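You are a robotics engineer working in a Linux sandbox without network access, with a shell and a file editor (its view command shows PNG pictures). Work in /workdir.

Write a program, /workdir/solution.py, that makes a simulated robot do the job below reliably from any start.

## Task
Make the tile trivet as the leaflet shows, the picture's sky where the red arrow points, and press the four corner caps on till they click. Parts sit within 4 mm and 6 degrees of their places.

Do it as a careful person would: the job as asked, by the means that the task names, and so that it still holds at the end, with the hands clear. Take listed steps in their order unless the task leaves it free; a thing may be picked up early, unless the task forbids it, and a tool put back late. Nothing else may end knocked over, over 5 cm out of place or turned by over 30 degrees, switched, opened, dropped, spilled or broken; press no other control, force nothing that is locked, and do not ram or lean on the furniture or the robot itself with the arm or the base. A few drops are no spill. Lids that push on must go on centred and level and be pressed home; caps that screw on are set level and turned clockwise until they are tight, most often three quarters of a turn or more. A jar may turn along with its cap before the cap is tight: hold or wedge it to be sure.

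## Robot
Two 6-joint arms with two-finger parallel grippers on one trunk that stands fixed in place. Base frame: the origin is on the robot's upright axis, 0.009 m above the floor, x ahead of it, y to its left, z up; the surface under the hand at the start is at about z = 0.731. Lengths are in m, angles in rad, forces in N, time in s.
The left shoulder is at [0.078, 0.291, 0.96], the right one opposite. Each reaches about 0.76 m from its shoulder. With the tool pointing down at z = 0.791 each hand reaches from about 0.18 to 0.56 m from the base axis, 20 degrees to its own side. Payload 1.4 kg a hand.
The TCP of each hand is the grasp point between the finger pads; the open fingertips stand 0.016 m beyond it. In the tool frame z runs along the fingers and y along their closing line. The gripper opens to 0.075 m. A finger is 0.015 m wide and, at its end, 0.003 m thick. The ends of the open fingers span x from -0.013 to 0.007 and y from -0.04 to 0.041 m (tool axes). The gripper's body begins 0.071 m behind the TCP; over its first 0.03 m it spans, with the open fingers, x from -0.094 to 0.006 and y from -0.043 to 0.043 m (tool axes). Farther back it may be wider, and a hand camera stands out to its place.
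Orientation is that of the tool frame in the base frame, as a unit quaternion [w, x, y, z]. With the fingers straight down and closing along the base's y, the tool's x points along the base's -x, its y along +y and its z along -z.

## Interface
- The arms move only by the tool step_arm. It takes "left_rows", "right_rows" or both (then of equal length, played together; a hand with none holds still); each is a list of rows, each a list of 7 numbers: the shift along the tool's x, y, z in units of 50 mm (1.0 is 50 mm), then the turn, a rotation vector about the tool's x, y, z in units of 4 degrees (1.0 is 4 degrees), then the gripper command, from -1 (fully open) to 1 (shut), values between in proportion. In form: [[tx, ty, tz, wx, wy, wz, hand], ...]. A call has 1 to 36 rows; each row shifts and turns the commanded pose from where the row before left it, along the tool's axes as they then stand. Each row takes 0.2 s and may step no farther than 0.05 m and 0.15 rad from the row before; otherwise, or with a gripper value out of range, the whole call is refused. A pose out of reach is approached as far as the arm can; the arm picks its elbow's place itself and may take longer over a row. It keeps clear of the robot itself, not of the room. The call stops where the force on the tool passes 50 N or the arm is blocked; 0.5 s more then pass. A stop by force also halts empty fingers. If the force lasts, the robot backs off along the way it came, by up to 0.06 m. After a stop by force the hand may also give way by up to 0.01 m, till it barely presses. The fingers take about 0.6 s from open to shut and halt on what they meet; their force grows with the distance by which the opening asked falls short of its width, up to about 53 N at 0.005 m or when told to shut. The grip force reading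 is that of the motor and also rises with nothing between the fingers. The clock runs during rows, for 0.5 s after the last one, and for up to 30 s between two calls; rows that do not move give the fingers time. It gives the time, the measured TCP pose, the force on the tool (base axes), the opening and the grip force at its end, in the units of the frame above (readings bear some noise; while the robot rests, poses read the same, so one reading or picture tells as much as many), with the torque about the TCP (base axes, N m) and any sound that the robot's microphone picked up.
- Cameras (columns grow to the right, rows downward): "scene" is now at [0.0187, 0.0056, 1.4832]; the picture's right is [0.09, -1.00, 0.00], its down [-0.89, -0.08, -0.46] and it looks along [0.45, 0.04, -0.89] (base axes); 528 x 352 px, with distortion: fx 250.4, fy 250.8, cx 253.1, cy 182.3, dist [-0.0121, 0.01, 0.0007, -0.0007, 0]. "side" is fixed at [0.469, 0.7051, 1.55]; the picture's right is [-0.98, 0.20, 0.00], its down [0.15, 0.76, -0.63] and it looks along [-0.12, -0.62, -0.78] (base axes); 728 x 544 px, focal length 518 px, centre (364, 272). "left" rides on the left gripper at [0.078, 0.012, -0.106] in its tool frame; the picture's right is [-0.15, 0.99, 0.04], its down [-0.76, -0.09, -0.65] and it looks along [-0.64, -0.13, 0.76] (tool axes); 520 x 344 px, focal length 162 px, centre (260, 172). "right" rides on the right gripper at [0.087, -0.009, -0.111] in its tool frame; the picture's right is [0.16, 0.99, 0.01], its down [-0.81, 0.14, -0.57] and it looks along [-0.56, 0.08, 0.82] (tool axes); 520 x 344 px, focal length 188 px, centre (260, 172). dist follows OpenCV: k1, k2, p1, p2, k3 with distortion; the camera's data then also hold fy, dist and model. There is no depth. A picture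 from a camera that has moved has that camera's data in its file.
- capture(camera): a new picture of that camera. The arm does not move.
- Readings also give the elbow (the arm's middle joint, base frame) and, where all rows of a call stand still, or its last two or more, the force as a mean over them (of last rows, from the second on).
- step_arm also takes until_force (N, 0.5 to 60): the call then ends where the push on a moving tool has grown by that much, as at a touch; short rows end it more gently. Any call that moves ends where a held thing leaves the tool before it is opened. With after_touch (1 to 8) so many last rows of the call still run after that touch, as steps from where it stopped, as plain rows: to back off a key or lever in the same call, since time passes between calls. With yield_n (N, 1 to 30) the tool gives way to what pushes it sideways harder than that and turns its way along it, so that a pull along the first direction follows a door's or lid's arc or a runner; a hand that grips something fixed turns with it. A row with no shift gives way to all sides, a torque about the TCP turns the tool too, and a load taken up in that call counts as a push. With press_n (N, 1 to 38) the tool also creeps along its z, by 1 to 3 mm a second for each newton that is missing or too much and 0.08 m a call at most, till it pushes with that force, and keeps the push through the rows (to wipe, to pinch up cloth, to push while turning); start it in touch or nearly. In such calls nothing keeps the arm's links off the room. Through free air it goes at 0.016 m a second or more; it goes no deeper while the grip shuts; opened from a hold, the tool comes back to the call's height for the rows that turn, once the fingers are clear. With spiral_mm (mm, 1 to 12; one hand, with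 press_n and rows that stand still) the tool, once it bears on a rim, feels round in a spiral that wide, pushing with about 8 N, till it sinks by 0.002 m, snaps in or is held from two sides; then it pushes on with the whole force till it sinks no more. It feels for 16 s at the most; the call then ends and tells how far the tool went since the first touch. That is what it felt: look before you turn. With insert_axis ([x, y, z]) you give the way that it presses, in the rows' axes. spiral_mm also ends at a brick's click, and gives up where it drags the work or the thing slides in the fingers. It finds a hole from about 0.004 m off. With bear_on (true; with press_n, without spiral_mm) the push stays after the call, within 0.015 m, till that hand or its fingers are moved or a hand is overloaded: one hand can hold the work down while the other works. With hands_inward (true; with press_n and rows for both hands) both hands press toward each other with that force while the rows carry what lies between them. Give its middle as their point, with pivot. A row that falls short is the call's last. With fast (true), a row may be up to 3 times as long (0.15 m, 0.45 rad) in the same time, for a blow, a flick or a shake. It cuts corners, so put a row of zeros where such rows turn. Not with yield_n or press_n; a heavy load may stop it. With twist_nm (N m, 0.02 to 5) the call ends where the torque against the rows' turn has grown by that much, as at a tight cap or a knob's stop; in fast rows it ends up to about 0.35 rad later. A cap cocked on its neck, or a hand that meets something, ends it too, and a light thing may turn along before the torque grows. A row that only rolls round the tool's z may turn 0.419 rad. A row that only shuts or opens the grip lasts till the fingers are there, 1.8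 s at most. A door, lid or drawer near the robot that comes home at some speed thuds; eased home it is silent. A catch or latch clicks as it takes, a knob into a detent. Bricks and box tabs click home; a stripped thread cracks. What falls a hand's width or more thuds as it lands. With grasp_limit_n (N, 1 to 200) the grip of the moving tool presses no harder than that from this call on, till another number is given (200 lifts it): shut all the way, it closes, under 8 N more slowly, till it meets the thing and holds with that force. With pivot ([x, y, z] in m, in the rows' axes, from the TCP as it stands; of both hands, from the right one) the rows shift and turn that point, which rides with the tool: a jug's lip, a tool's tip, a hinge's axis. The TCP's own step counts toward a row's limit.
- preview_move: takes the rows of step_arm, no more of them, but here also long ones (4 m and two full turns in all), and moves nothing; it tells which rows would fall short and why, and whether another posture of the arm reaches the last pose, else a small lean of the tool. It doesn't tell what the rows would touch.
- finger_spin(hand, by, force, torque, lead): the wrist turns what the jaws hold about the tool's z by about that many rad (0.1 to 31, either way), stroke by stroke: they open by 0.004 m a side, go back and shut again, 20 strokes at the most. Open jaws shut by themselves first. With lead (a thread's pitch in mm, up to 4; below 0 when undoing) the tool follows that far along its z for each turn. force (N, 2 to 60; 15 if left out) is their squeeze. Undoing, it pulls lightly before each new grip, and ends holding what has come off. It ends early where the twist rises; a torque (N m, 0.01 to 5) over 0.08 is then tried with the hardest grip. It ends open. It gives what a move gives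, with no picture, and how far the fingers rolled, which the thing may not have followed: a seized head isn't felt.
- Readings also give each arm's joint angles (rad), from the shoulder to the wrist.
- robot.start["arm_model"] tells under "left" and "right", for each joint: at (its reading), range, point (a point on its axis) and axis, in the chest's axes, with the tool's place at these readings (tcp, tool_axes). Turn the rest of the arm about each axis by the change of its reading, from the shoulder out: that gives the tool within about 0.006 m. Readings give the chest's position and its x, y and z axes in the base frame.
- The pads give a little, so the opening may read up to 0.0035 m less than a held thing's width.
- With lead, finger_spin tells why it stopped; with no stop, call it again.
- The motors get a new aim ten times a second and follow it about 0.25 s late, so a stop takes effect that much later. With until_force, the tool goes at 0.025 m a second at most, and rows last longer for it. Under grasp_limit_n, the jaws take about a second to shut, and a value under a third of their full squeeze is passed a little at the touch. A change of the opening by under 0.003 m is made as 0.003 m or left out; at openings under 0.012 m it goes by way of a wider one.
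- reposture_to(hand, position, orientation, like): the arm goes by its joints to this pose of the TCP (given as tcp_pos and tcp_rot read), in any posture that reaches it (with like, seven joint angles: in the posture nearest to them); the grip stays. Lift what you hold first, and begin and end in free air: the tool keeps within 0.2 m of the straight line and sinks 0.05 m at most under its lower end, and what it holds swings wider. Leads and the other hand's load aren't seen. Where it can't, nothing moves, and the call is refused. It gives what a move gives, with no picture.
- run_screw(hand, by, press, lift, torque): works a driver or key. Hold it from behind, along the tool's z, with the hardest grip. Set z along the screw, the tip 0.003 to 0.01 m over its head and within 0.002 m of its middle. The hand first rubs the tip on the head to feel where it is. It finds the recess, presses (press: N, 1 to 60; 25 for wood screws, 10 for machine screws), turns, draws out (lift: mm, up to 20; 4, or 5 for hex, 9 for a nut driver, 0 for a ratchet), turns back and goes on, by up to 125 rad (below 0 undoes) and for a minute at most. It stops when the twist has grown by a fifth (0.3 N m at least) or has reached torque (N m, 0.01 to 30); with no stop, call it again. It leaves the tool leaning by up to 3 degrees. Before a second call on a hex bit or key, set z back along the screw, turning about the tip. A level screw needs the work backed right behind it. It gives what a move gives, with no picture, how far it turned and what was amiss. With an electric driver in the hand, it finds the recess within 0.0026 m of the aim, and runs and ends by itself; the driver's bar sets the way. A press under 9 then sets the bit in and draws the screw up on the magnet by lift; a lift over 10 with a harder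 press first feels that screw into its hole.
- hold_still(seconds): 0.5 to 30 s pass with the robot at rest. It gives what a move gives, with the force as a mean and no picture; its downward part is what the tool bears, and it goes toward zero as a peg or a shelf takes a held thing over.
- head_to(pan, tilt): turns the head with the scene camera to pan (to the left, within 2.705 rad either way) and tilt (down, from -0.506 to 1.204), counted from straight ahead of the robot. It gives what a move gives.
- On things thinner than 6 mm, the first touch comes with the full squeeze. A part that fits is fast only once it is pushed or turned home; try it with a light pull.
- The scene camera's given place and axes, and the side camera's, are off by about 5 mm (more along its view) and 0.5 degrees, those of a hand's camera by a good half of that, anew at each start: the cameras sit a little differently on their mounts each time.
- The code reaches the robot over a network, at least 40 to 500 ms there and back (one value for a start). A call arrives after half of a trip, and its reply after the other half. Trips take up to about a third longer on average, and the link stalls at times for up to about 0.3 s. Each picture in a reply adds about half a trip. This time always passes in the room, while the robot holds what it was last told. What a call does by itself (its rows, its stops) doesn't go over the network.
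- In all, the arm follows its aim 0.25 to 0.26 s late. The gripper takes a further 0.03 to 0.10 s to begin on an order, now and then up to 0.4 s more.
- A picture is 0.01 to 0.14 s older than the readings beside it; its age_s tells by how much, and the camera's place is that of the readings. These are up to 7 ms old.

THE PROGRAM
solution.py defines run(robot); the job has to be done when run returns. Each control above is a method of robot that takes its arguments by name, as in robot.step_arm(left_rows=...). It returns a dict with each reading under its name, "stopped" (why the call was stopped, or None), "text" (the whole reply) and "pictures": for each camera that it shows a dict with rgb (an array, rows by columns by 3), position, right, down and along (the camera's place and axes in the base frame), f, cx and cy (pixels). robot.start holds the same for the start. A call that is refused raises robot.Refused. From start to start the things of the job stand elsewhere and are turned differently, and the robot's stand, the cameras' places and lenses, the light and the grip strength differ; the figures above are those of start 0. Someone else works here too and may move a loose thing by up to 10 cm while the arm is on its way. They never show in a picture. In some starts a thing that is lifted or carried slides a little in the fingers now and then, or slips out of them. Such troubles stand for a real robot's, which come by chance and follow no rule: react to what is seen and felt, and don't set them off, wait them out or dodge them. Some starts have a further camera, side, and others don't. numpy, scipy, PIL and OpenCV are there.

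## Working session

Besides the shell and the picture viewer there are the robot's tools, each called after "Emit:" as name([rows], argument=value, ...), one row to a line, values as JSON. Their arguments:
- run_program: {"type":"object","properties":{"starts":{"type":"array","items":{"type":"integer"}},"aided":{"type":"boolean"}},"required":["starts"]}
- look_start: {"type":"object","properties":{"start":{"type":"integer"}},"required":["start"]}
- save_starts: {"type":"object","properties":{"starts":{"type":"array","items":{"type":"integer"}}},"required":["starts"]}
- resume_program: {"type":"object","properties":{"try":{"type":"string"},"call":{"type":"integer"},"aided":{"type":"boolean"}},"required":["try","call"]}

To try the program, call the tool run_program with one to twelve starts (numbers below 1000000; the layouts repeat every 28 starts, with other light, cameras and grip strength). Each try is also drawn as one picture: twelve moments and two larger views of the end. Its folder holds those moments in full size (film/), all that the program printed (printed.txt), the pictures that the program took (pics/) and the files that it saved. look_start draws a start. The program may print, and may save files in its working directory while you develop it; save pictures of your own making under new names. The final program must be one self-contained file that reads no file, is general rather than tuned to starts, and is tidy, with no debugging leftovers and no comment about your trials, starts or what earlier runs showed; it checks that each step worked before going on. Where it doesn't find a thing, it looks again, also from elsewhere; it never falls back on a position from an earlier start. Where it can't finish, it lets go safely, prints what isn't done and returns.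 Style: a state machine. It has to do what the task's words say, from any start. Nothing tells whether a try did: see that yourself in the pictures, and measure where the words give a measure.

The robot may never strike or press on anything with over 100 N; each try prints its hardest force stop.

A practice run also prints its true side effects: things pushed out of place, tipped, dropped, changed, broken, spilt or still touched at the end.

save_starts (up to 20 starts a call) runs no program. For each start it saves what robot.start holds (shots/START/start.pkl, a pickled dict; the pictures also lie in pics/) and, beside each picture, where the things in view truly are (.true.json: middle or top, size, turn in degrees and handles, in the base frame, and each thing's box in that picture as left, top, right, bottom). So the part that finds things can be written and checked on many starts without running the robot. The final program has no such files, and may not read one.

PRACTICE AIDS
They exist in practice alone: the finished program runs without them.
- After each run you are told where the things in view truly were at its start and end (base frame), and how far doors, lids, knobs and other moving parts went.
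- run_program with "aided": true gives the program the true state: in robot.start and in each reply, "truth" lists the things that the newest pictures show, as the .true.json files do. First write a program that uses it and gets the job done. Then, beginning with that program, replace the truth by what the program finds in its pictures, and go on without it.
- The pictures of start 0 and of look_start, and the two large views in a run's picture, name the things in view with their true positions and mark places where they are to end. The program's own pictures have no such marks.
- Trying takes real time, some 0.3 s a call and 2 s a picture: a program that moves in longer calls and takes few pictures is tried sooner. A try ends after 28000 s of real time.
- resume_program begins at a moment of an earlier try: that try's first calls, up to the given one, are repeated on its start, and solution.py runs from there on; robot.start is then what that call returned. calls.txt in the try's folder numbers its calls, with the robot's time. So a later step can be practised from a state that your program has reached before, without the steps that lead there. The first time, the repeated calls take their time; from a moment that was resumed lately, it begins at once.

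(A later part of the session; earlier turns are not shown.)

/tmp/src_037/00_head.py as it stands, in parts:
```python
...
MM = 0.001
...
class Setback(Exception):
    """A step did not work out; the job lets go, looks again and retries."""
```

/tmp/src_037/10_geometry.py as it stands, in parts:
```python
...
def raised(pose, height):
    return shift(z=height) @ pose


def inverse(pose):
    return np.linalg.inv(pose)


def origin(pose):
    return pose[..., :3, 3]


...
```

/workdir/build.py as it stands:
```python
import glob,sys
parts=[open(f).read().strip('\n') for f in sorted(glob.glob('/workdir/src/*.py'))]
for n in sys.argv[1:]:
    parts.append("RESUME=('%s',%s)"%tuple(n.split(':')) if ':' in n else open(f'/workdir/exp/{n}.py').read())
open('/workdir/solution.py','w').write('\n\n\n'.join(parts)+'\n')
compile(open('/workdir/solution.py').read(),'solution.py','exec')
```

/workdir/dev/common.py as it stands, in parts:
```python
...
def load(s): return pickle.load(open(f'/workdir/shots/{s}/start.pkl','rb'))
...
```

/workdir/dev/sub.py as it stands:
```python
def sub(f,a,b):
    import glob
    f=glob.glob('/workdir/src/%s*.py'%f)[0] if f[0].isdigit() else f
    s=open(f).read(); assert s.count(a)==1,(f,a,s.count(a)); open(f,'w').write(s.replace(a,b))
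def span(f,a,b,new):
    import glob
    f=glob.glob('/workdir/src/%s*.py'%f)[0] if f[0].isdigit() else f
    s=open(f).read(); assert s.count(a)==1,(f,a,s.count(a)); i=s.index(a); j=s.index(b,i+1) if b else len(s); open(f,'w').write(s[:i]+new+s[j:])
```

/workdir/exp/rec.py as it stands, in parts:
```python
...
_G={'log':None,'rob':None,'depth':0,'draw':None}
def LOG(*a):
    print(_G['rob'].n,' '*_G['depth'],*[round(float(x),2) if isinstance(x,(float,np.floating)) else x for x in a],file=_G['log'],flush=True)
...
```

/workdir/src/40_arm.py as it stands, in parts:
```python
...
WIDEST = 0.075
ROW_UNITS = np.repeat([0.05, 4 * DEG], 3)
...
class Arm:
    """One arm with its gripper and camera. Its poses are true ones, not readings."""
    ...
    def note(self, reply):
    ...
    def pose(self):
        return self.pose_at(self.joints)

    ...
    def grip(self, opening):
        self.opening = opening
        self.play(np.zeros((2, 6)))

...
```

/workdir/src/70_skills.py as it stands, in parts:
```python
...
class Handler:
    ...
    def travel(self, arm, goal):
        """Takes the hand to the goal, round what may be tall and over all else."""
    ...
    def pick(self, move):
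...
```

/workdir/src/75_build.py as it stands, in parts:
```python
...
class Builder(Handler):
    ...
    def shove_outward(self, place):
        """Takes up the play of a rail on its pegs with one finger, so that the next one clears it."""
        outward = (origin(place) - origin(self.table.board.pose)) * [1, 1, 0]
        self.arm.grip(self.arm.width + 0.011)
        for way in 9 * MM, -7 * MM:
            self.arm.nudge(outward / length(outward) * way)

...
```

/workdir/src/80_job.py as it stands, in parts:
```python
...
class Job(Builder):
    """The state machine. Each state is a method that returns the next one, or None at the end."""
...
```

```bash
cd /workdir && python - <<'E'
import sys; sys.path.insert(0,'dev')
from sub import *
sub('75','for way in 9 * MM, -7 * MM:','for way in 14 * MM, -9 * MM:')
E
cat src/50_table.py
```

```text
# ---------------------------------------------------------------- the table and what is on it

TABLE_HEIGHT = 0.735  # roughly; the calibration finds it
CELL = 2 * MM
MAP_X, MAP_Y = np.arange(0, 1.0, CELL), np.arange(-0.9, 0.9, CELL)
COLUMNS = MM * np.array([box(55, 55, 850, 990, 60, y) for y in (-300, 300)])
ALL_TURNS = {"board": np.arange(0, 360, 10) * DEG, "tile": np.arange(0, 360, 15) * DEG,
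             "rail": np.arange(-90, 90, 3) * DEG, "cap": np.zeros(1)}
SMALL_TURNS = {"board": np.arange(-12, 13, 2) * DEG, "tile": np.arange(-15, 16, 3) * DEG,
               "rail": np.arange(-5, 6) * DEG, "cap": np.zeros(1)}
WIDE_TURNS = np.arange(-40, 41, 4) * DEG
FAIR_LIKENESS, GOOD_LIKENESS = 0.5, 0.68


class Part:
    """A piece of the kit: where it lies, and its slot on the board once it is built in."""

    def __init__(self, name, shape):
        self.name, self.shape, self.upright = name, shape, shape
        self.pose = self.slot = None
        self.maybe_fallen = False
        self.sighting, self.score = None, 0.0  # where, and how well, the scene camera saw it


def map_cells(points):
    """Index of the map cell under each point."""
    return (np.clip(np.round((points[..., 1] - MAP_Y[0]) / CELL), 0, len(MAP_Y) - 1).astype(int),
            np.clip(np.round((points[..., 0] - MAP_X[0]) / CELL), 0, len(MAP_X) - 1).astype(int))


def depth_inside(mask):
    return CELL * cv2.distanceTransform(mask.astype(np.uint8), cv2.DIST_L2, 5)


def footprint(pose, corners):
    """The four corners of a box's base, in map pixels."""
    (x0, y0, _), (x1, y1, _) = corners
    rows, columns = map_cells(carried(pose, np.array([[x0, y0, 0], [x1, y0, 0],
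                                                      [x1, y1, 0], [x0, y1, 0]])))
    return np.int32(np.c_[columns, rows])


class Table:
    """What is known of the table top: its height, its free area and the kit's parts."""

    def __init__(self, arms, scale, board_pose):
        self.arms, self.unit = arms, scale * MM
        self.height = board_pose[2, 3] - BOARD_HEIGHT * self.unit
        self.board = Part("board", board_shape(scale))
        self.board.pose = board_pose
        self.parts = [Part(f"tile {column + 1} of row {row + 1}", tile_shape(scale, row, column))
                      for row in range(3) for column in range(4)]
        for name, shape, count in (("short rail", rail_shape(scale, False), 2),
                                   ("long rail", rail_shape(scale, True), 2),
                                   ("cap", cap_shape(scale), 4)):
            self.parts += [Part(name, shape) for _ in range(count)]
        self.bare = self.top = self.fixtures = self.walls = self.earlier = self.changed = None
        self.false_finds = []
        self.vain_tries = []  # tool poses at which the present step met a setback

    def loose(self):
        return [part for part in self.parts if part.slot is None and part.pose is not None]

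    def built(self, kind=None):
        return [part for part in self.parts if part.slot is not None and kind in (None, part.shape.kind)]

    def missing(self):
        return [part for part in self.parts if part.slot is None and part.pose is None]

    def lying_in(self, area):
        return [part for part in self.loose()
                if area[map_cells(carried(part.pose, part.shape.underside))].any()]

    def on_table(self, part):
        return part.pose[2, 3] < self.height + 4 * MM

    def camouflaged(self, part):
        """Whether it is a cap on the board, which only spot_on_board can make out."""
        return part.name == "cap" and not self.on_table(part)

    def view_for(self, shape, view):
        """The view in which to seek a loose part, rid of what on the trivet would mislead."""
        if shape.kind == "cap":
            return view.without(self.board.shape, self.board.pose)
        if shape.kind == "rail":
            view = view.wood_on(self.board.shape, self.board.pose)
            for rail in self.built("rail"):
                view = view.without(rail.shape, rail.pose)
        return view

    def solids(self, without=None):
        """Shape and pose of the board, as far as it is built, and of the loose parts."""
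        return [(part.shape, part.pose) for part in [self.board] + self.loose() if part is not without]

    def laid_flat(self, view):
        rgb, seen = view.from_above(shift(z=self.height), MAP_X, MAP_Y)
        return tones(cv2.GaussianBlur(rgb, (0, 0), 1.5)), seen

    def find_surface(self, view):
        """Maps the bare table: the even surface that surrounds the board."""
        picture, seen = self.laid_flat(view)
        around = self.area([self.board], 0.08) & ~self.area([self.board], 0.02) & seen
        alike = (np.abs(picture - np.median(picture[around], 0)) < [0.3, 0.07, 0.1]).all(2)
        contrast = length(cv2.morphologyEx(picture, cv2.MORPH_GRADIENT, np.ones((3, 3))))
        patches = ndimage.label(depth_inside(seen & alike & (contrast < 0.04)) > 4 * MM)[0]
        touching = np.flatnonzero(np.bincount(patches[around & (patches > 0)]) > 50)
        span = np.zeros(patches.shape, np.uint8)
        core = np.isin(patches, touching).astype(np.uint8)
        cv2.fillConvexPoly(span, cv2.convexHull(cv2.findNonZero(core)), 1)
        near = MAP_X < self.board.pose[0, 3] + 0.1
        self.bare = depth_inside(~((core > 0) | (patches > 0) & (span > 0) & near)) < 0.01

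    def find_fixtures(self):
        """Maps what is neither table nor kit; behind the table's near edge it may stand tall."""
        self.bare |= self.area([self.board] + [part for part in self.loose() if part.score > GOOD_LIKENESS], 0.015)
        self.top = depth_inside(depth_inside(~(self.bare | self.area(self.loose(), 0.015))) < 0.018) > 0.018
        behind = ~self.top & np.maximum.accumulate(self.top, 1)
        self.fixtures = np.minimum(2 * depth_inside(behind), 0.3)
        self.walls = depth_inside(depth_inside(~behind) < 0.025)
        for corners in grown(np.array([PLATFORM, *COLUMNS]), 5 * MM):
            cv2.fillConvexPoly(self.fixtures, footprint(shift(), corners), corners[1, 2] - self.height)

    @staticmethod
    def area(parts, margin, moves=(shift(),)):
        """The map cells under these parts, after each of the moves."""
        mask = np.zeros((len(MAP_Y), len(MAP_X)), np.uint8)
        for part in parts:
            for move in moves:
                bulk = grown(np.outer([-1, 1], part.shape.size), margin)
                cv2.fillConvexPoly(mask, footprint(move @ part.pose, bulk), 1)
        return mask > 0

    def heights(self, without, widest_skirt):
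        """Height of the kit above the table, each thing with a 45 degree skirt as a margin."""
        layers = []
        for shape, pose in self.solids(without):
            for corners in shape.boxes:
                top = pose[2, 3] + corners[1, 2] - self.height
                layers += [(top - skirt, footprint(pose, grown(corners, skirt)))
                           for skirt in np.arange(0, min(top, widest_skirt + MM), CELL)]
        heights = np.zeros_like(self.fixtures)
        for height, corners in sorted(layers, key=lambda layer: layer[0]):
            cv2.fillConvexPoly(heights, corners, height)
        return heights

    def relief(self, without=None):
        """Height of all that the hands have to keep clear of."""
        return np.maximum(self.heights(without, 0.01), self.fixtures)

    def rests(self, part):
        """The ways in which a part may lie near its place: flat, or leaning on what is under it."""
        points, near, heights = part.shape.underside, [0, -0.01, 0.01], self.heights(part, 0)
        planes = [UP * heights[map_cells(origin(part.pose))]] + [
            linprog(UP, -(points + UP), -ground, bounds=(None, None)).x
            for ground in heights[map_cells(carried(shift(*combinations(near, near)) @ part.pose, 0.85 * points))]]
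        return [flat(part.pose, self.height + z) @ spin(Y, -x) @ spin(X, y)
                for x, y, z in dict.fromkeys(map(tuple, np.round(planes, 3))) if np.hypot(x, y) < 0.4]

    def review(self, view, undisturbed):
        """Follows the board and the loose parts in a new scene picture; forgets what is gone."""
        board = self.board
        guess, _ = view.search(board.shape, board.pose, 0.14, WIDE_TURNS, 5 * MM)
        board.pose, _ = view.measure(board.shape, guess, spread=ON_TABLE * [1, 1, 1e-3, 1e-3, 1e-3, 1])
        for part in self.built():
            part.pose = board.pose @ part.slot
        for part in self.loose():
            if view.shows(carried(part.pose, part.shape.underside)).mean() > 0.8 and not self.camouflaged(part):
                undisturbed &= self.follow(self.view_for(part.shape, view), part)
        picture, seen = self.laid_flat(view)
        picture -= np.median(picture[seen & self.bare], 0)
        if undisturbed or self.earlier is None:
            self.earlier = picture
        self.changed = cv2.blur(length(picture - self.earlier), (7, 7)) > 0.12

    def follow(self, view, part):
        """Looks for a part where it was, and tells whether it is still about there."""
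        before = part.pose if part.sighting is None else part.sighting
        look = part.shape if self.on_table(part) else part.shape.trimmed()
        pose, score = view.search(look, before, 0.021, SMALL_TURNS[part.shape.kind], 3 * MM)
        if score < part.score - 0.12:
            part.pose = None
        elif score > FAIR_LIKENESS and length(origin(pose) - origin(before)) > 0.018:
            part.pose = part.sighting = pose
        elif score > FAIR_LIKENESS and part.sighting is None:
            part.sighting = pose
        part.score = max(part.score, score - 0.03)
        return part.pose is not None

    def doubt(self, part):
        """Forgets where a part lies, and is slower to find it there again."""
        self.false_finds.append((part.name, self.area([part], 0.02)))
        part.pose = part.sighting = None

    def misgivings(self, name, cells):
        return sum(0.15 * area[cells] for doubted, area in self.false_finds if doubted == name)

    def identify_tile(self, view, part):
        """Checks in a close picture which tile lies there, and which way up."""
        turns = np.add.outer(np.arange(0, 360, 90), [-8, 0, 8]).ravel() * DEG
        found = {tile: view.search(tile.shape, part.pose, 0.021, turns, 3 * MM) for tile in self.parts
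                 if tile.shape.kind == "tile" and tile.slot is None}
        tile = max(found, key=lambda other: found[other][1] + 0.02 * (other is part))
        pose, score = found[tile]
        if score > GOOD_LIKENESS and (tile is not part or abs(between(part.pose, pose)[5]) > 45 * DEG):
            part.pose = part.sighting = None
            tile.pose, tile.sighting, tile.score = pose, None, FAIR_LIKENESS
            raise Setback(f"the {part.name} looks different from close by")

    def identify_rail(self, view, part):
        """Checks in a close picture that a rail is as long as thought; if not, forgets them all."""
        rails, shares = [rail for rail in self.parts if rail.shape.kind == "rail" and rail.slot is None], {}
        for shape in {rail.shape for rail in rails}:
            guess, _ = view.search(shape, part.pose, (0.03, 0.004), SMALL_TURNS["rail"], 3 * MM)
            _, shares[shape] = view.measure(shape, guess)
        if max(shares.values()) > max(shares[part.shape], view.measure(part.shape, part.pose)[1]) + 0.08:
            self.doubt(part)
            for rail in rails:
                rail.pose = rail.sighting = None
            raise Setback(f"the {part.name} looks different from close by")

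    def spot_on_board(self, view, cap):
        """Looks for a loose cap on the board, in a hand camera's picture."""
        for part in self.loose():
            view = view if part is cap else view.without(part.shape, part.pose)
        boxes = self.board.shape.boxes
        fitted_caps, pegs = boxes[boxes[:, 0, 2] > 0.01], boxes[boxes[:, 1, 2] > 0.018]
        points, scores = view.brass_on(self.board.shape, self.board.pose,
                                       fitted_caps if len(self.built("rail")) == 4 else pegs)
        scores -= self.misgivings("cap", map_cells(points))
        spot = points[scores.argmax()]
        rail_top = self.board.pose[2, 3] + RAIL_HEIGHT * self.unit
        under = map_cells(view.at_height(spot, rail_top + 7 * MM))
        floor = min(self.height + self.heights(cap, 0)[under], rail_top)
        cap.pose = shift(*view.at_height(spot, floor + 7 * MM)[:2], floor) if scores.max() > 0.22 else None

    def discover(self, views, least):
        """Looks all over the table for the missing parts, and for better matches of the doubtful ones."""
        sought = self.missing() + [part for part in self.loose() if part.score < least - 0.1]
        self.match(views, [part for part in sought if part.shape.kind != "cap"], least, 0.09, 0.35)
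        self.match(views, [part for part in sought if part.shape.kind == "cap"], least, 0.05, 0.8)
        for part in sought:
            if part.pose is None and part.sighting is not None:
                self.look_under(part)
        self.find_fixtures()

    def look_under(self, part):
        """Takes a vanished part to be where it was, if another has come to lie there."""
        part.pose, part.score = part.sighting, 0.0
        covers = [other for other in self.lying_in(self.area([part], -3 * MM)) if other is not part]
        for other in covers:
            other.pose = flat(other.pose, part.pose[2, 3] + 0.6 * part.shape.size[2])
        if not covers:
            part.pose = None

    def match(self, views, missing, least, window, least_table):
        """Gives the parts the best matches that have enough table in a window round them.

        For a tile on the board, it only takes places where the picture has changed.
        """
        middle = shift(0.47, -0.05, self.height)
        known = (self.bare | self.area([self.board] + self.loose(), 0.012)
                 | np.outer(np.abs(MAP_Y) < PLATFORM[1, 1], MAP_X < 0.225))
        table = cv2.blur(np.float32(known), (int(window / CELL),) * 2)
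        board = self.area([self.board], 6 * MM)
        ways, scores, turns = {}, {}, {}
        for name, shape in {(part.name, part.shape) for part in missing}:
            looks = [shape] + [shape.trimmed()] * bool(shape.kind == "tile" and (board & self.changed).any())
            ways[shape] = [(self.view_for(shape, view), look) for look in looks for view in views]
            places, scores[shape], turns[shape] = map(np.array, zip(*(
                view.likeness(look, middle, (0.35, 0.75), ALL_TURNS[shape.kind], 4 * MM) for view, look in ways[shape])))
            points = carried(middle, places[0])
            cells = map_cells(points)
            scores[shape][len(views):] *= board[cells]
            scores[shape] -= np.maximum(least_table - table[cells], 0) + self.misgivings(name, cells)
            if shape.kind != "rail":
                scores[shape] -= (board & ~(self.changed & (shape.kind == "tile")))[cells]
        while missing:
            vacant = ~self.area(self.loose(), 6 * MM)[cells]
            # Long rails go first, since most of one also matches a short rail.
            part = max(missing, key=lambda other: (scores[other.shape] * vacant).max()
                       + 0.1 * (other.name == "long rail"))
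            missing.remove(part)
            shape = part.shape
            which, best = np.unravel_index((scores[shape] * vacant).argmax(), scores[shape].shape)
            view, look = ways[shape][which]
            guess = self.rested(shape, level(*points[best], turns[shape][which, best]), view)
            pose, score = view.search(look, guess, 0.004, SMALL_TURNS[shape.kind], 3 * MM)
            if min(score, scores[shape][which, best] + 0.1) > least:
                part.pose = part.sighting = pose
                part.score = FAIR_LIKENESS if which % len(views) else score

    def rested(self, shape, pose, view):
        """Moves a part up along the line of sight, onto the board under it."""
        boxes = grown(self.board.shape.boxes, 2 * MM)
        for height in np.array([RAIL_HEIGHT, TILE_HEIGHT, 0]) * self.unit + self.board.pose[2, 3]:
            higher = level(*view.at_height(origin(pose), height), heading(pose))
            points = carried(inverse(self.board.pose) @ higher, shape.underside)[:, None]
            if ((points > boxes[:, 0]) & (points < boxes[:, 1])).all(2).any(1).mean() > 0.5:
                return higher
        return pose


def find_board(view, shape, height):
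    """The bare board's pose anywhere in the scene picture; its height follows from its size."""
    guess, score = view.search(shape, shift(0.47, 0, height), (0.28, 0.55), ALL_TURNS["board"], 6 * MM)
    pose, share = view.fit(shape, guess, [0.02, 0.02, 0.08, 1e-4, 1e-4, 0.1], radii=(6, 4, 3, 2, 2))
    if score < FAIR_LIKENESS or share < 0.4:
        raise Setback("the board is not in view")
    return pose
```

```bash
cd /workdir && cat src/60_plan.py
```

```text
# ---------------------------------------------------------------- planning

HOVER = 0.045
JAW_ROOM = 0.009
LAST_PUSH = 0.013
WRIST_RADIUS = 0.08
EASY_BEND = 0.85  # of the elbow
COMPASS = np.arange(0, 360, 15) * DEG
CARRY_TILTS = np.array([-30, -15, 0, 10, 20, 30, 38, 45]) * DEG
BUILD_TILTS = np.array([-10, 0, 5, 10, 15, 20, 25, 30]) * DEG
# Costs rank the ways to do a thing: about 0 is easy, 10 is risky.
DETOUR_COST, AWKWARD_SLOT, AWKWARD_GRASP, HOPELESS = 4.0, 3.0, 9.0, 100.0
Move = collections.namedtuple("Move", "cost arm part grasp goal")


def cheapest(moves):
    return min(moves, key=lambda move: move.cost)


def hand_points(opening):
    """Points on the gripper, its camera and that camera's line of sight, in the tool's frame."""
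    finger = MM * np.array([[7, 0, 16], [-7, 0, 16], [7, 3, 16], [0, 3, 16], [-7, 3, 16], [-17, 3, 6],
                            [-32, 4, -9], [-55, 15, -32], [-72, 22, -51], [-90, 30, -71], [-94, 0, -71],
                            [7, 12, -9], [7, 30, -52]])
    body = MM * np.array([[6, 46, -75], [0, 46, -105], [-94, 46, -105], [-80, 30, -170],
                          [-10, 35, -170], [85, 25, -92], [103, 25, -105], [45, 10, -125], [16, 2, -8]])
    half = np.r_[finger + [0, opening / 2, 0], body]
    return np.r_[half, half * [1, -1, 1]]


def opening_for(shape):
    return 2 * shape.size[1] + JAW_ROOM


def grasps_for(shape, building):
    """Tool poses in the part's frame, and what each costs.

    For building, tiles are held at their upper and lower edges, and rails so that the
    hand camera sees one of their holes.
    """
    sides, offsets = np.array([0, 180]), np.zeros(1)
    if shape.kind == "cap":
        sides = np.arange(0, 360, 20)
    elif shape.kind == "tile":
        sides, offsets = (sides, [0.004]) if building else (np.arange(0, 360, 90), [-0.008, 0.004, 0.016])
    else:
        offsets = [shape.size[0] - 0.076] if building else np.linspace(-0.7, 0.7, 7) * shape.size[0]
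    side, offset, tilt = combinations(sides * DEG, offsets, BUILD_TILTS if building else CARRY_TILTS)
    corner = 7 * MM * np.sin(tilt)
    spots = spin(Z, side) @ shift(corner - offset, 0, 2 * MM + np.abs(corner))
    cost = (tilt / (0.25 if building else 0.5)) ** 2 + 2 * (offset / shape.size[0]) ** 2
    return hand_at(spots, tilt), cost


def effort(table, relief, arm, poses, opening, bend=EASY_BEND):
    """What it costs to have the hand at these poses: infinite out of reach, high among things."""
    cost = np.full(poses.shape[:-2], np.inf)
    able = arm.reaches(poses)
    able[able] = arm.reaches(raised(poses[able], HOVER))
    points = carried(poses[able], hand_points(opening))
    intrusion = np.maximum(relief[map_cells(points)] + table.height - points[..., 2], 0).max(-1, initial=0)
    elbow = arm.joints_for(poses[able])[:, 2]
    cost[able] = (np.minimum((intrusion / 0.0025) ** 2, 4000 * intrusion)
                  + 8 * np.maximum(bend - elbow, 0) + 3 * np.maximum(elbow - 2.5, 0))
    return cost


def mistrust(table, poses):
    """An added cost for hand poses like those that were tried in vain."""
    return sum(6 * (length((origin(poses) - origin(vain))[..., :2]) < 0.022)
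               * (np.abs(poses[..., :3, 1] @ vain[:3, 1]) > 0.9) for vain in table.vain_tries)


def leaning_effort(table, relief, arm, poses, opening):
    """The effort for a hand that leans so far that its wrist, too, needs room."""
    wrists = origin(poses @ WRIST)[..., None, :] + np.array(circle(WRIST_RADIUS, 0))[:, :3]
    return (effort(table, relief, arm, poses, opening) + mistrust(table, poses)
            + 200 * table.walls[map_cells(wrists)].max(-1))


def grasp_costs(table, arm, part, poses, building):
    """The cost of each grasp for the part lying at each of the poses."""
    grasps, cost = grasps_for(part.shape, building)
    hands = poses[:, None] @ grasps
    relief = table.relief(part)
    if part.shape.kind == "cap":  # caps drag badly, so a tight grasp is the lesser evil
        relief = np.max([np.minimum(relief, 7 * MM), table.heights(part, CELL), table.fixtures], 0)
    return cost + mistrust(table, hands) + effort(table, relief, arm, hands, opening_for(part.shape))


def easiest_grasp(table, part, poses):
    return np.min([grasp_costs(table, arm, part, poses, False).min(1) for arm in table.arms], 0)


def hard_to_grasp(table, part):
    limit = AWKWARD_GRASP if table.on_table(part) else AWKWARD_SLOT
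    return easiest_grasp(table, part, part.pose[None])[0] > limit


def pressing_cost(arm, poses):
    """A hard press puts the aim far beyond the hand, and even that has to keep off the robot."""
    cost, able = np.zeros(poses.shape[:-2]), arm.reaches(poses)
    joints = arm.joints_for(poses[able])
    joints += windup_for(arm.side, joints, 0.85 * HARDEST_PRESS)
    nearest = carried(forward(arm.side, joints), hand_points(0))[..., 0].min(-1)
    beyond = np.maximum(joints - JOINTS_HIGH, JOINTS_LOW - joints).max(-1)
    cost[able] = 400 * np.maximum(PLATFORM[1, 0] - nearest, 0) + 40 * np.maximum(beyond, 0)
    return cost


def entry(shape, slot):
    """Where a tile is set down: short of its slot or, as the last one of a row, below that row."""
    width = 2 * shape.size[0]
    return slot @ (shift(-4 * MM, -width - 8 * MM) if slot[0, 3] > width else shift(4 * MM, -LAST_PUSH))


def slot_costs(table, arm, shape, slots, boards):
    """The cost of each grasp at each slot, for each pose of the board, which has to stay in sight.

    A stretched arm is the least exact, so each setback at the slot asks for more bend in the elbow.
    """
    grasps, boards = grasps_for(shape, True)[0], boards[:, None, None]
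    hands = slots[:, None] @ grasps
    setbacks = sum(length(origin(vain - table.board.pose @ slots[0])) < 0.08 for vain in table.vain_tries)
    bend = EASY_BEND + 0.2 * min(setbacks, 3)
    cost = effort(table, table.fixtures, arm, boards @ hands, opening_for(shape), bend)
    if shape.kind == "tile":
        entering = boards @ entry(shape, slots[0]) @ grasps
        cost = np.maximum(cost, effort(table, table.fixtures, arm, entering, opening_for(shape), bend))
    elif shape.kind == "cap":
        cost += pressing_cost(arm, boards @ hands)
    return cost + 80 * np.maximum(length(origin(hands @ arm.mount)[..., :2]) - 0.16, 0)


def best_of(part, arm, cost, goals, grasps):
    goal, grasp = np.unravel_index(cost.argmin(), cost.shape)
    return Move(cost.min(), arm, part, grasps[grasp], goals[goal])


def best_build(table, part, slots):
    """The cheapest way to bring the part straight to its slot."""
    board = table.board.pose
    return cheapest(best_of(part, arm, grasp_costs(table, arm, part, part.pose[None], True)
                            + slot_costs(table, arm, part.shape, slots, board[None])[0],
                            board @ slots, grasps_for(part.shape, True)[0]) for arm in table.arms)


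def resting_places(table, part, reserved=False):
    """Free poses on the table for the part, and what each costs for being cramped."""
    others = [other for other in [table.board] + table.loose() if other is not part]
    room = depth_inside(table.top & ~(table.area(others, 0) | reserved) & (MAP_X > 0.2))
    turns = {"cap": [0, 90, 180, 270], "tile": np.arange(0, 360, 30), "rail": np.arange(0, 360, 15)}
    x, y, turn = combinations(np.arange(0.24, 0.58, 0.02), np.arange(-0.66, 0.6, 0.02), turns[part.shape.kind])
    poses = level(x, y, table.height, turn * DEG)
    clearance = room[map_cells(carried(poses, part.shape.underside))].min(1)
    free = np.flatnonzero(clearance >= min(0.012, clearance.max()))
    chosen = np.random.default_rng(0).permutation(free)[:1500]
    return poses[chosen], 100 * np.maximum(0.028 - clearance[chosen], 0)


def best_detour(table, part, slots, board, reserved=False, top=UP):
    """The cheapest move to a place on the table from which the part can be built in.

    The top of a part that lies on its side is turned toward the robot.
    """
    places, cramped = resting_places(table, part, reserved)
    onward = np.min([(grasp_costs(table, arm, part, places, True)
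                      + slot_costs(table, arm, part.shape, slots, board[None])[0].min(0)).min(1)
                     for arm in table.arms], 0)
    # Failing that, a place between the arms lets the other one take over.
    onward = np.minimum(onward, 10 + 30 * length(origin(places)[:, :2] - [0.33, 0]))
    later = (DETOUR_COST + cramped + onward + 2 * length(origin(places) - origin(part.pose))
             + 6 * (places @ inverse(part.pose))[:, 0, :3] @ top)
    grasps, counted_twice = grasps_for(part.shape, False)
    return cheapest(best_of(part, arm, grasp_costs(table, arm, part, part.pose[None], False) - counted_twice
                            + grasp_costs(table, arm, part, places, False) + later[:, None],
                            places, grasps) for arm in table.arms)


def low_views(table, part):
    """An arm and two of its poses that see a cap from low down and square to each other, if any do."""
    hands = hand_at(level(*origin(part.pose), COMPASS) @ shift(0.075, 0, 0.015), 50 * DEG)
    costs = np.array([leaning_effort(table, table.relief(), arm, raised(hands, -8 * MM), 0) for arm in table.arms])
    costs = costs[..., None] + costs[:, None] + 10 * np.cos(COMPASS[:, None] - COMPASS) ** 2
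    which, *pair = np.unravel_index(costs.argmin(), costs.shape)
    return table.arms[which], hands[pair] if costs.min() < AWKWARD_GRASP else []


def best_turn(table, part, top):
    """The cheapest way to give a fallen cap a quarter turn that brings its top up."""
    grasps, cost = grasps_for(part.shape, False)
    leaning = -(part.pose @ grasps)[:, :3, 2]
    suits = (leaning[:, 2] < np.cos(40 * DEG)) & ((leaning @ top > 0.69) | (top[2] < -0.5))
    middle = shift(z=0.85 * part.shape.size[0])
    places, cramped = resting_places(table, part)
    moves = []
    for arm in table.arms:
        first = np.where(suits, grasp_costs(table, arm, part, part.pose[None], False)[0] - cost, np.inf)
        grasp = grasps[first.argmin()]
        axis = np.cross(UP, grasp[:3, 2])
        goals = places @ middle @ from_twist(np.r_[0, 0, 0, 85 * DEG * axis / length(axis)]) @ inverse(middle)
        later = (effort(table, table.relief(part), arm, raised(goals @ grasp, 5 * MM), opening_for(part.shape))
                 + 3 * cramped + 10 * length(origin(places) - origin(part.pose)))
        moves.append(Move(first.min() + later.min(), arm, part, grasp, goals[later.argmin()]))
    return cheapest(moves)


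def best_roll(table, part):
    """The cheapest way to take a rail that lies on its side and lean it over so that it falls upright."""
    grasps = raised(grasps_for(part.shape, True)[0], 8 * MM)
    places, cramped = resting_places(table, part)
    goals = places @ spin(X, 55 * DEG) @ shift(0, part.shape.size[1])
    hands = goals[:, None] @ grasps
    later = (cramped + 2 * length(origin(places) - origin(part.pose)))[:, None]
    return cheapest(best_of(part, arm, grasp_costs(table, arm, part, part.pose[None], True) + later
                            + leaning_effort(table, table.relief(part), arm, hands, part.shape.thinnest),
                            goals, grasps) for arm in table.arms)


def touches_for(part, outward):
    """Tool poses with a shut fingertip on the part's top, the way each leans, and what it costs.

    A cap is too small for that: the fingertip goes over it and hooks behind it.
    """
    size, hooked = part.shape.size, part.shape.kind == "cap"
    spots, twists = ([0], [-90, 90]) if hooked else ([-1, 0, 1], [-90, 0, 90])
    x, y, swing, lean, twist = combinations(spots, spots, outward + np.arange(0, 360, 20) * DEG,
                                            np.array([5, 25, 42, 50, 57]) * DEG, np.array(twists) * DEG)
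    inner = np.clip(size - 0.01, 0, 0.06)
    spots = level(*carried(part.pose, np.c_[x * inner[0], y * inner[1], 0 * x + size[2]]).T, swing)
    if hooked:
        spots = spots @ shift(size[0] + 2 * MM + 6 * MM * np.tan(lean), 0, -7 * MM)
    heel = shift(7 * MM * np.cos(twist), -3 * MM * np.sin(twist))
    return hand_at(spots, lean) @ spin(Z, twist) @ heel, swing, (lean / 0.5) ** 2 + np.abs(x) + np.abs(y)


def best_drag(table, part):
    """The best way to drag a part with a fingertip, to where it is easier to grasp."""
    bearing, way = np.meshgrid(heading(table.board.pose) + np.arange(0, 360, 18) * DEG,
                               np.arange(0.025, 0.11, 0.02), indexing="ij")
    moved = shift(way * np.cos(bearing), way * np.sin(bearing)) @ part.pose
    heights, cells = table.heights(part, 0.01), map_cells(carried(moved, part.shape.underside))
    climb = np.maximum(heights[cells] - heights[map_cells(carried(part.pose, part.shape.underside))], 0)
    floor = heights[map_cells(origin(moved))]
    crossing = (3000 * (climb + 0.02 * ~table.top[cells]).mean(2).cumsum(1) + 10 * way
                + 1000 * np.abs(heights[cells] - floor[..., None]).mean(2)
                + len(table.vain_tries) * np.random.default_rng(len(table.vain_tries)).random((len(way), 1)))
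    moved, goals = moved.reshape(-1, 4, 4), flat(moved, table.height + floor).reshape(-1, 4, 4)
    later = np.minimum(easiest_grasp(table, part, goals), 20 + 60 * length(origin(goals)[:, :2] - [0.35, 0]))
    relief, moves = table.relief(part), []
    for arm in table.arms:
        away = origin(part.pose) - SHOULDERS[arm.side]
        hands, swing, cost = touches_for(part, np.arctan2(away[1], away[0]))
        cost += effort(table, relief, arm, hands, 0) + mistrust(table, hands)
        best = cost.argsort()[:60]
        touches = inverse(part.pose) @ hands[best]
        cost = cost[best] + effort(table, relief, arm, moved[:, None] @ touches, 0)
        if part.shape.kind == "cap":
            cost += 40 * (1 + np.cos(bearing.reshape(-1, 1) - swing[best]))
        moves.append(best_of(part, arm, cost + (later + crossing.ravel())[:, None], goals, touches))
    return cheapest(moves)


def step_costs(table, steps, boards):
    """What each of the steps costs at best, for each pose of the board."""
    shapes = {part.name: part.shape for part in table.parts}
    return np.array([np.min([(slot_costs(table, arm, shapes[name], slots[:1], boards)[:, 0]
                              + grasps_for(shapes[name], True)[1]).min(1) for arm in table.arms], 0)
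                     for name, slots in steps])


def awkwardness(table, steps, boards):
    work = step_costs(table, steps, boards).clip(0, 10)
    return 0.5 * work.sum(0) + 5 * np.maximum(work - AWKWARD_SLOT / 2, 0).sum(0)


def best_tow(table, steps):
    """The best way to pull the board by a peg into easier reach, and the area that it sweeps.

    Its cost is negative if the tow is worth while.
    """
    board = table.board
    present = awkwardness(table, steps, board.pose[None])
    side, tilt = combinations(np.arange(0, 360, 30) * DEG, np.array([0, 20]) * DEG)
    bearing = np.arange(0, 360, 20) * DEG
    pull = 0.02 * np.c_[np.cos(bearing), np.sin(bearing), 0 * bearing]
    crowd = np.array([carried(part.pose, part.shape.underside) for part in table.loose()])
    tows = []
    for peg in [origin(slots[0]) for name, slots in steps if name == "cap"]:
        stages = [board.pose]
        for _ in range(7):  # the board swings into line behind the peg
            hitch = origin(stages[-1] @ shift(*peg))
            turn = np.cross(hitch - origin(stages[-1]), pull)[:, 2] / (2 * peg @ peg)
            stages.append(level(*(hitch + pull).T, heading(stages[-1]) + turn) @ shift(*-peg))
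        stages = np.array(stages[1:])
        near = np.abs(carried(inverse(stages)[:, :, None], crowd)) < board.shape.size + [4 * MM, 4 * MM, 1]
        crossed = np.logical_or.accumulate(near.all(4).any(3)).sum(2).ravel()
        goals = stages.reshape(-1, 4, 4)
        overhang = (~table.top[map_cells(carried(goals, board.shape.underside))]).sum(1)
        later = (awkwardness(table, steps, goals) - present + DETOUR_COST + 2.5 * crossed
                 + 3 * overhang + 15 * length(origin(goals) - origin(board.pose)))
        grasps = hand_at(shift(*peg) @ spin(Z, side) @ shift(3 * MM * tilt, 0, 1.5 * MM + 7 * MM * tilt), tilt)
        for arm in table.arms:
            cost = effort(table, table.fixtures, arm, np.r_[[board.pose], goals][:, None] @ grasps, 0.02)
            cost = cost[0] + cost[1:] + 4 * tilt + later[:, None]
            far, direction = np.unravel_index(cost.min(1).argmin(), stages.shape[:2])
            tows.append((best_of(board, arm, cost, goals, grasps), stages[:far + 1, direction]))
    tow, stages = min(tows, key=lambda option: option[0].cost)
    return tow, table.area([board], 4 * MM, stages @ inverse(board.pose))


def leaflet(unit):
    """The steps in their order: the part's name and the poses on the board that it may take."""
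    def slots(x, y, z, turns):
        return level(x * unit, y * unit, z * unit, np.array(turns) * DEG)

    side, top = PEGS[1]
    packed = TILE_WIDTH * np.array([0.5, 1.5, 2.5])  # the tiles get pushed against the rails
    xs, ys = np.r_[packed - FIELD[0], FIELD[0] - packed[0]], FIELD[1] - packed
    return ([("short rail", slots(x, 0, 0, [90, 270])) for x in (-side, side)]
            + [("long rail", slots(0, top, 0, [0, 180]))]
            + [(f"tile {column + 1} of row {row + 1}", slots(x, y, 0, [0]))
               for row, y in enumerate(ys) for column, x in enumerate(xs)]
            + [("long rail", slots(0, -top, 0, [0, 180]))]
            + [("cap", slots(*peg, RAIL_HEIGHT, np.arange(0, 360, 20))) for peg in PEGS])
```

```bash
cd /workdir && cat > exp/e17.py <<'E'
# ---- practice only: let the last rail and some caps fall on their way, to test the recovery
_rng=np.random.default_rng(); _count=collections.Counter(); _NDROP={5:2,4:1,2:1}
_build=Job.build; _play=Arm.play
def play(a,steps):
    if not _G.get('drop'): return _play(a,steps)
    _G['drop']=False; k=int(_rng.uniform(.45,1)*len(steps))
    rows=[[*(st/ROW_UNITS).tolist(),1. if i<k-2 else 0.3] for i,st in enumerate(steps[:k+1])]
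    a.opening=.35*WIDEST; a.note(a.robot.step_arm(**{a.side+'_rows':rows[:36]}))
    LOG('DROP',a.load.name,k,len(steps),origin(inverse(_G['job'].table.board.pose)@a.pose@a.hold)/MM)
    a.grip(0); raise Setback('drop')
def build(s):
    _,arm,part,_,goal=s.move
    if _count[len(s.steps)]>=_NDROP.get(len(s.steps),0): return _build(s)
    s.pick(s.move); _count[len(s.steps)]+=1; _G['drop']=True
    s.travel(arm,raised(goal@inverse(arm.hold),0.036))
Job.build=build; Arm.play=play
_p2=print
def print(*a,**k):
    if 'file' in k or not str(a[0]).startswith('Setback'): _p2(*a,**k)
    else: LOG('PRINT',*a)
E
python build.py rec e17
```

```text
(no output)
```

Emit:
run_program(starts=[1004,64,1076,1021,63,1057], aided=true)

```text
start 1004: the program ran to its end; ended at 2144 s after 1355 calls; force stops 0; side effects: none; picture: runs/045_start1004/film.png
truly, at the start (base frame, m): trivet board middle [0.482, 0.033, 0.754], turned -91.0 degrees; short rail middle [0.347, 0.265, 0.744], turned -74.0 degrees; long rail middle [0.29, -0.052, 0.744], turned -83.0 degrees; short rail middle [0.378, -0.245, 0.744], turned -107.0 degrees; long rail middle [0.325, 0.045, 0.744], turned -87.0 degrees; sun tile middle [0.553, 0.285, 0.742], turned 62.0 degrees; cloud tile middle [0.512, 0.349, 0.742], turned 98.0 degrees; balloon tile middle [0.503, -0.126, 0.742], turned 85.0 degrees; birds tile middle [0.616, 0.338, 0.742], turned -9.0 degrees; peak tile middle [0.645, -0.231, 0.742], turned -129.0 degrees; ridge tile middle [0.634, -0.145, 0.742], turned 76.0 degrees; basket tile middle [0.408, 0.427, 0.742], turned -116.0 degrees; house tile middle [0.272, 0.306, 0.742], turned -164.0 degrees; swan tile middle [0.502, -0.284, 0.742], turned -40.0 degrees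; boat tile middle [0.448, 0.339, 0.742], turned 22.0 degrees; fir tile middle [0.532, -0.209, 0.742], turned 24.0 degrees
truly, at the end (base frame, m): trivet board middle [0.447, 0.053, 0.754], turned -77.0 degrees; short rail middle [0.423, 0.15, 0.757], turned 13.0 degrees; long rail middle [0.523, 0.07, 0.757], turned -77.0 degrees; short rail middle [0.47, -0.045, 0.757], turned -167.0 degrees; long rail middle [0.371, 0.035, 0.757], turned -77.0 degrees; sun tile middle [0.476, 0.13, 0.755], turned -77.0 degrees; cloud tile middle [0.486, 0.087, 0.755], turned -77.0 degrees; balloon tile middle [0.496, 0.043, 0.755], turned -77.0 degrees; birds tile middle [0.508, -0.003, 0.755], turned -77.0 degrees; peak tile middle [0.432, 0.12, 0.755], turned -77.0 degrees; ridge tile middle [0.443, 0.076, 0.755], turned -77.0 degrees; basket tile middle [0.453, 0.033, 0.755], turned -77.0 degrees; house tile middle [0.464, -0.014, 0.755], turned -77.0 degrees; swan tile middle [0.389, 0.109, 0.755], turned -77.0 degrees; boat tile middle [0.399, 0.066, 0.755], turned -77.0 degrees; fir tile middle [0.409, 0.022, 0.755], turned -76.0 degrees

start 64: the program ran to its end; ended at 2085 s after 1370 calls; force stops 0; side effects: none; picture: runs/045_start64/film.png
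truly, at the start (base frame, m): trivet board middle [0.455, -0.083, 0.758], turned -84.0 degrees; short rail middle [0.35, 0.265, 0.747], turned 110.0 degrees; long rail middle [0.246, -0.037, 0.747], turned -87.0 degrees; short rail middle [0.323, -0.439, 0.747], turned 128.0 degrees; long rail middle [0.319, -0.047, 0.747], turned -91.0 degrees; sun tile middle [0.438, -0.42, 0.745], turned 179.0 degrees; cloud tile middle [0.48, 0.247, 0.745], turned -122.0 degrees; balloon tile middle [0.546, 0.325, 0.745], turned 120.0 degrees; birds tile middle [0.59, -0.483, 0.745], turned 10.0 degrees; peak tile middle [0.411, -0.25, 0.745], turned -16.0 degrees; ridge tile middle [0.492, 0.123, 0.745], turned 126.0 degrees; basket tile middle [0.573, 0.155, 0.745], turned 118.0 degrees; house tile middle [0.293, -0.268, 0.745], turned 72.0 degrees; swan tile middle [0.605, 0.26, 0.745], turned -115.0 degrees; boat tile middle [0.518, -0.395, 0.745], turned -102.0 degrees; fir tile middle [0.495, -0.313, 0.745], turned -134.0 degrees
truly, at the end (base frame, m): trivet board middle [0.455, -0.085, 0.758], turned -83.0 degrees; short rail middle [0.443, 0.017, 0.761], turned -173.0 degrees; long rail middle [0.376, -0.095, 0.761], turned -83.0 degrees; short rail middle [0.467, -0.188, 0.761], turned -173.0 degrees; long rail middle [0.534, -0.076, 0.761], turned 97.0 degrees; sun tile middle [0.494, -0.01, 0.759], turned -83.0 degrees; cloud tile middle [0.499, -0.055, 0.759], turned -83.0 degrees; balloon tile middle [0.505, -0.101, 0.759], turned -83.0 degrees; birds tile middle [0.51, -0.149, 0.759], turned -83.0 degrees; peak tile middle [0.448, -0.015, 0.759], turned -83.0 degrees; ridge tile middle [0.454, -0.061, 0.759], turned -83.0 degrees; basket tile middle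 [0.459, -0.107, 0.759], turned -83.0 degrees; house tile middle [0.465, -0.155, 0.759], turned -83.0 degrees; swan tile middle [0.403, -0.021, 0.759], turned -83.0 degrees; boat tile middle [0.408, -0.066, 0.759], turned -83.0 degrees; fir tile middle [0.413, -0.112, 0.759], turned -82.0 degrees

start 1076: the program ran to its end; ended at 2638 s after 1939 calls; force stops 0; side effects: tv cap0 on the floor; picture: runs/045_start1076/film.png
truly, at the start (base frame, m): trivet board middle [0.509, -0.063, 0.761], turned 166.0 degrees; short rail middle [0.398, 0.225, 0.75], turned -82.0 degrees; long rail middle [0.266, -0.059, 0.75], turned -90.0 degrees; short rail middle [0.365, -0.415, 0.75], turned -77.0 degrees; long rail middle [0.357, -0.051, 0.75], turned -101.0 degrees; sun tile middle [0.487, -0.275, 0.748], turned 5.0 degrees; cloud tile middle [0.427, -0.378, 0.748], turned 134.0 degrees; balloon tile middle [0.681, 0.274, 0.748], turned 113.0 degrees; birds tile middle [0.549, 0.108, 0.748], turned 92.0 degrees; peak tile middle [0.324, -0.564, 0.748], turned 87.0 degrees; ridge tile middle [0.573, 0.215, 0.748], turned 13.0 degrees; basket tile middle [0.516, -0.414, 0.748], turned 53.0 degrees; house tile middle [0.495, 0.193, 0.748], turned -97.0 degrees; swan tile middle [0.556, -0.317, 0.748], turned -106.0 degrees; boat tile middle [0.653, 0.148, 0.748], turned -1.0 degrees; fir tile middle [0.279, -0.369, 0.748], turned -180.0 degrees
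truly, at the end (base frame, m): trivet board middle [0.407, -0.06, 0.761], turned -166.0 degrees; short rail middle [0.304, -0.086, 0.764], turned -76.0 degrees; long rail middle [0.426, -0.14, 0.764], turned -166.0 degrees; short rail middle [0.51, -0.035, 0.764], turned -76.0 degrees; long rail middle [0.388, 0.019, 0.764], turned -166.0 degrees; sun tile middle [0.489, -0.091, 0.762], turned -166.0 degrees; cloud tile middle [0.443, -0.102, 0.762], turned -166.0 degrees; balloon tile middle [0.397, -0.113, 0.762], turned -166.0 degrees; birds tile middle [0.348, -0.125, 0.762], turned -166.0 degrees; peak tile middle [0.478, -0.045, 0.762], turned -166.0 degrees; ridge tile middle [0.432, -0.056, 0.762], turned -166.0 degrees; basket tile middle [0.386, -0.067, 0.762], turned -166.0 degrees; house tile middle [0.337, -0.079, 0.762], turned -166.0 degrees; swan tile middle [0.467, 0.001, 0.762], turned -166.0 degrees; boat tile middle [0.421, -0.01, 0.762], turned -166.0 degrees; fir tile middle [0.375, -0.021, 0.762], turned -166.0 degrees
Not done: cap

start 1021: the program ran to its end; ended at 2716 s after 1544 calls; force stops 0; side effects: none; picture: runs/045_start1021/film.png
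truly, at the start (base frame, m): trivet board middle [0.517, -0.186, 0.765], turned -103.0 degrees; short rail middle [0.428, 0.1, 0.754], turned -89.0 degrees; long rail middle [0.336, -0.096, 0.754], turned -97.0 degrees; short rail middle [0.287, -0.446, 0.754], turned 54.0 degrees; long rail middle [0.384, -0.158, 0.754], turned -95.0 degrees; sun tile middle [0.655, 0.169, 0.752], turned 55.0 degrees; cloud tile middle [0.486, -0.613, 0.752], turned -130.0 degrees; balloon tile middle [0.407, -0.377, 0.752], turned 156.0 degrees; birds tile middle [0.65, 0.059, 0.752], turned 60.0 degrees; peak tile middle [0.558, 0.024, 0.752], turned -58.0 degrees; ridge tile middle [0.762, 0.052, 0.752], turned -112.0 degrees; basket tile middle [0.539, -0.494, 0.752], turned 60.0 degrees; house tile middle [0.411, -0.502, 0.752], turned -143.0 degrees; swan tile middle [0.455, 0.238, 0.752], turned 67.0 degrees; boat tile middle [0.778, 0.164, 0.752], turned -68.0 degrees; fir tile middle [0.559, -0.398, 0.752], turned 22.0 degrees
truly, at the end (base frame, m): trivet board middle [0.47, -0.19, 0.765], turned -79.0 degrees; short rail middle [0.489, -0.294, 0.768], turned -169.0 degrees; long rail middle [0.55, -0.176, 0.768], turned 101.0 degrees; short rail middle [0.45, -0.087, 0.768], turned 11.0 degrees; long rail middle [0.39, -0.204, 0.768], turned 100.0 degrees; sun tile middle [0.504, -0.11, 0.766], turned -79.0 degrees; cloud tile middle [0.513, -0.156, 0.766], turned -79.0 degrees; balloon tile middle [0.521, -0.203, 0.766], turned -79.0 degrees; birds tile middle [0.53, -0.251, 0.766], turned -79.0 degrees; peak tile middle [0.458, -0.119, 0.766], turned -79.0 degrees; ridge tile middle [0.467, -0.165, 0.766], turned -80.0 degrees; basket tile middle [0.475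, -0.211, 0.766], turned -79.0 degrees; house tile middle [0.484, -0.26, 0.766], turned -79.0 degrees; swan tile middle [0.412, -0.127, 0.766], turned -80.0 degrees; boat tile middle [0.42, -0.174, 0.766], turned -80.0 degrees; fir tile middle [0.429, -0.22, 0.766], turned -80.0 degrees

start 63: the program ran to its end; ended at 2009 s after 1336 calls; force stops 0; side effects: none; picture: runs/045_start63/film.png
truly, at the start (base frame, m): trivet board middle [0.452, -0.037, 0.76], turned -104.0 degrees; short rail middle [0.434, 0.353, 0.749], turned -24.0 degrees; long rail middle [0.256, -0.089, 0.749], turned -93.0 degrees; short rail middle [0.332, -0.246, 0.749], turned -109.0 degrees; long rail middle [0.3, 0.024, 0.749], turned -94.0 degrees; sun tile middle [0.453, -0.223, 0.747], turned 105.0 degrees; cloud tile middle [0.528, -0.214, 0.747], turned -160.0 degrees; balloon tile middle [0.565, 0.329, 0.747], turned -69.0 degrees; birds tile middle [0.396, -0.349, 0.747], turned 21.0 degrees; peak tile middle [0.421, 0.154, 0.747], turned -26.0 degrees; ridge tile middle [0.295, -0.467, 0.747], turned -53.0 degrees; basket tile middle [0.459, -0.307, 0.747], turned -8.0 degrees; house tile middle [0.318, 0.221, 0.747], turned -60.0 degrees; swan tile middle [0.577, 0.14, 0.747], turned 137.0 degrees; boat tile middle [0.467, -0.461, 0.747], turned 158.0 degrees; fir tile middle [0.659, 0.337, 0.747], turned -75.0 degrees
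truly, at the end (base frame, m): trivet board middle [0.431, -0.057, 0.76], turned -92.0 degrees; short rail middle [0.435, 0.048, 0.763], turned -2.0 degrees; long rail middle [0.513, -0.059, 0.763], turned -92.0 degrees; short rail middle [0.429, -0.161, 0.763], turned 178.0 degrees; long rail middle [0.35, -0.054, 0.763], turned -92.0 degrees; sun tile middle [0.482, 0.014, 0.761], turned -92.0 degrees; cloud tile middle [0.48, -0.033, 0.761], turned -92.0 degrees; balloon tile middle [0.479, -0.08, 0.761], turned -92.0 degrees; birds tile middle [0.477, -0.13, 0.761], turned -92.0 degrees; peak tile middle [0.435, 0.015, 0.761], turned -92.0 degrees; ridge tile middle [0.434, -0.032, 0.761], turned -92.0 degrees; basket tile middle [0.432, -0.078, 0.761], turned -92.0 degrees; house tile middle [0.431, -0.128, 0.761], turned -92.0 degrees; swan tile middle [0.388, 0.016, 0.761], turned -92.0 degrees; boat tile middle [0.387, -0.03, 0.761], turned -92.0 degrees; fir tile middle [0.386, -0.077, 0.761], turned -92.0 degrees

start 1057: the program ran to its end; ended at 2059 s after 1375 calls; force stops 0; side effects: none; picture: runs/045_start1057/film.png
truly, at the start (base frame, m): trivet board middle [0.463, 0.075, 0.76], turned -91.0 degrees; short rail middle [0.378, 0.373, 0.749], turned -93.0 degrees; long rail middle [0.25, 0.076, 0.749], turned -92.0 degrees; short rail middle [0.343, -0.194, 0.749], turned -95.0 degrees; long rail middle [0.294, -0.009, 0.749], turned -94.0 degrees; sun tile middle [0.42, -0.132, 0.747], turned 84.0 degrees; cloud tile middle [0.306, 0.275, 0.747], turned 152.0 degrees; balloon tile middle [0.571, -0.242, 0.747], turned -99.0 degrees; birds tile middle [0.645, 0.305, 0.747], turned 24.0 degrees; peak tile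 middle [0.546, 0.353, 0.747], turned 96.0 degrees; ridge tile middle [0.588, -0.144, 0.747], turned -11.0 degrees; basket tile middle [0.519, -0.339, 0.747], turned -25.0 degrees; house tile middle [0.462, 0.299, 0.747], turned 100.0 degrees; swan tile middle [0.474, -0.232, 0.747], turned 6.0 degrees; boat tile middle [0.438, 0.368, 0.747], turned 88.0 degrees; fir tile middle [0.502, 0.44, 0.747], turned -78.0 degrees
truly, at the end (base frame, m): trivet board middle [0.432, 0.077, 0.76], turned -91.0 degrees; short rail middle [0.435, 0.191, 0.764], turned 179.0 degrees; long rail middle [0.521, 0.075, 0.764], turned 89.0 degrees; short rail middle [0.431, -0.037, 0.764], turned 179.0 degrees; long rail middle [0.344, 0.079, 0.764], turned -91.0 degrees; sun tile middle [0.486, 0.154, 0.761], turned -91.0 degrees; cloud tile middle [0.485, 0.103, 0.761], turned -91.0 degrees; balloon tile middle [0.484, 0.053, 0.761], turned -91.0 degrees; birds tile middle [0.484, -0.001, 0.761], turned -91.0 degrees; peak tile middle [0.436, 0.155, 0.761], turned -91.0 degrees; ridge tile middle [0.435, 0.104, 0.761], turned -91.0 degrees; basket tile middle [0.434, 0.054, 0.761], turned -91.0 degrees; house tile middle [0.433, 0.0, 0.761], turned -91.0 degrees; swan tile middle [0.385, 0.156, 0.761], turned -91.0 degrees; boat tile middle [0.384, 0.105, 0.761], turned -91.0 degrees; fir tile middle [0.383, 0.055, 0.761], turned -91.0 degrees
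```

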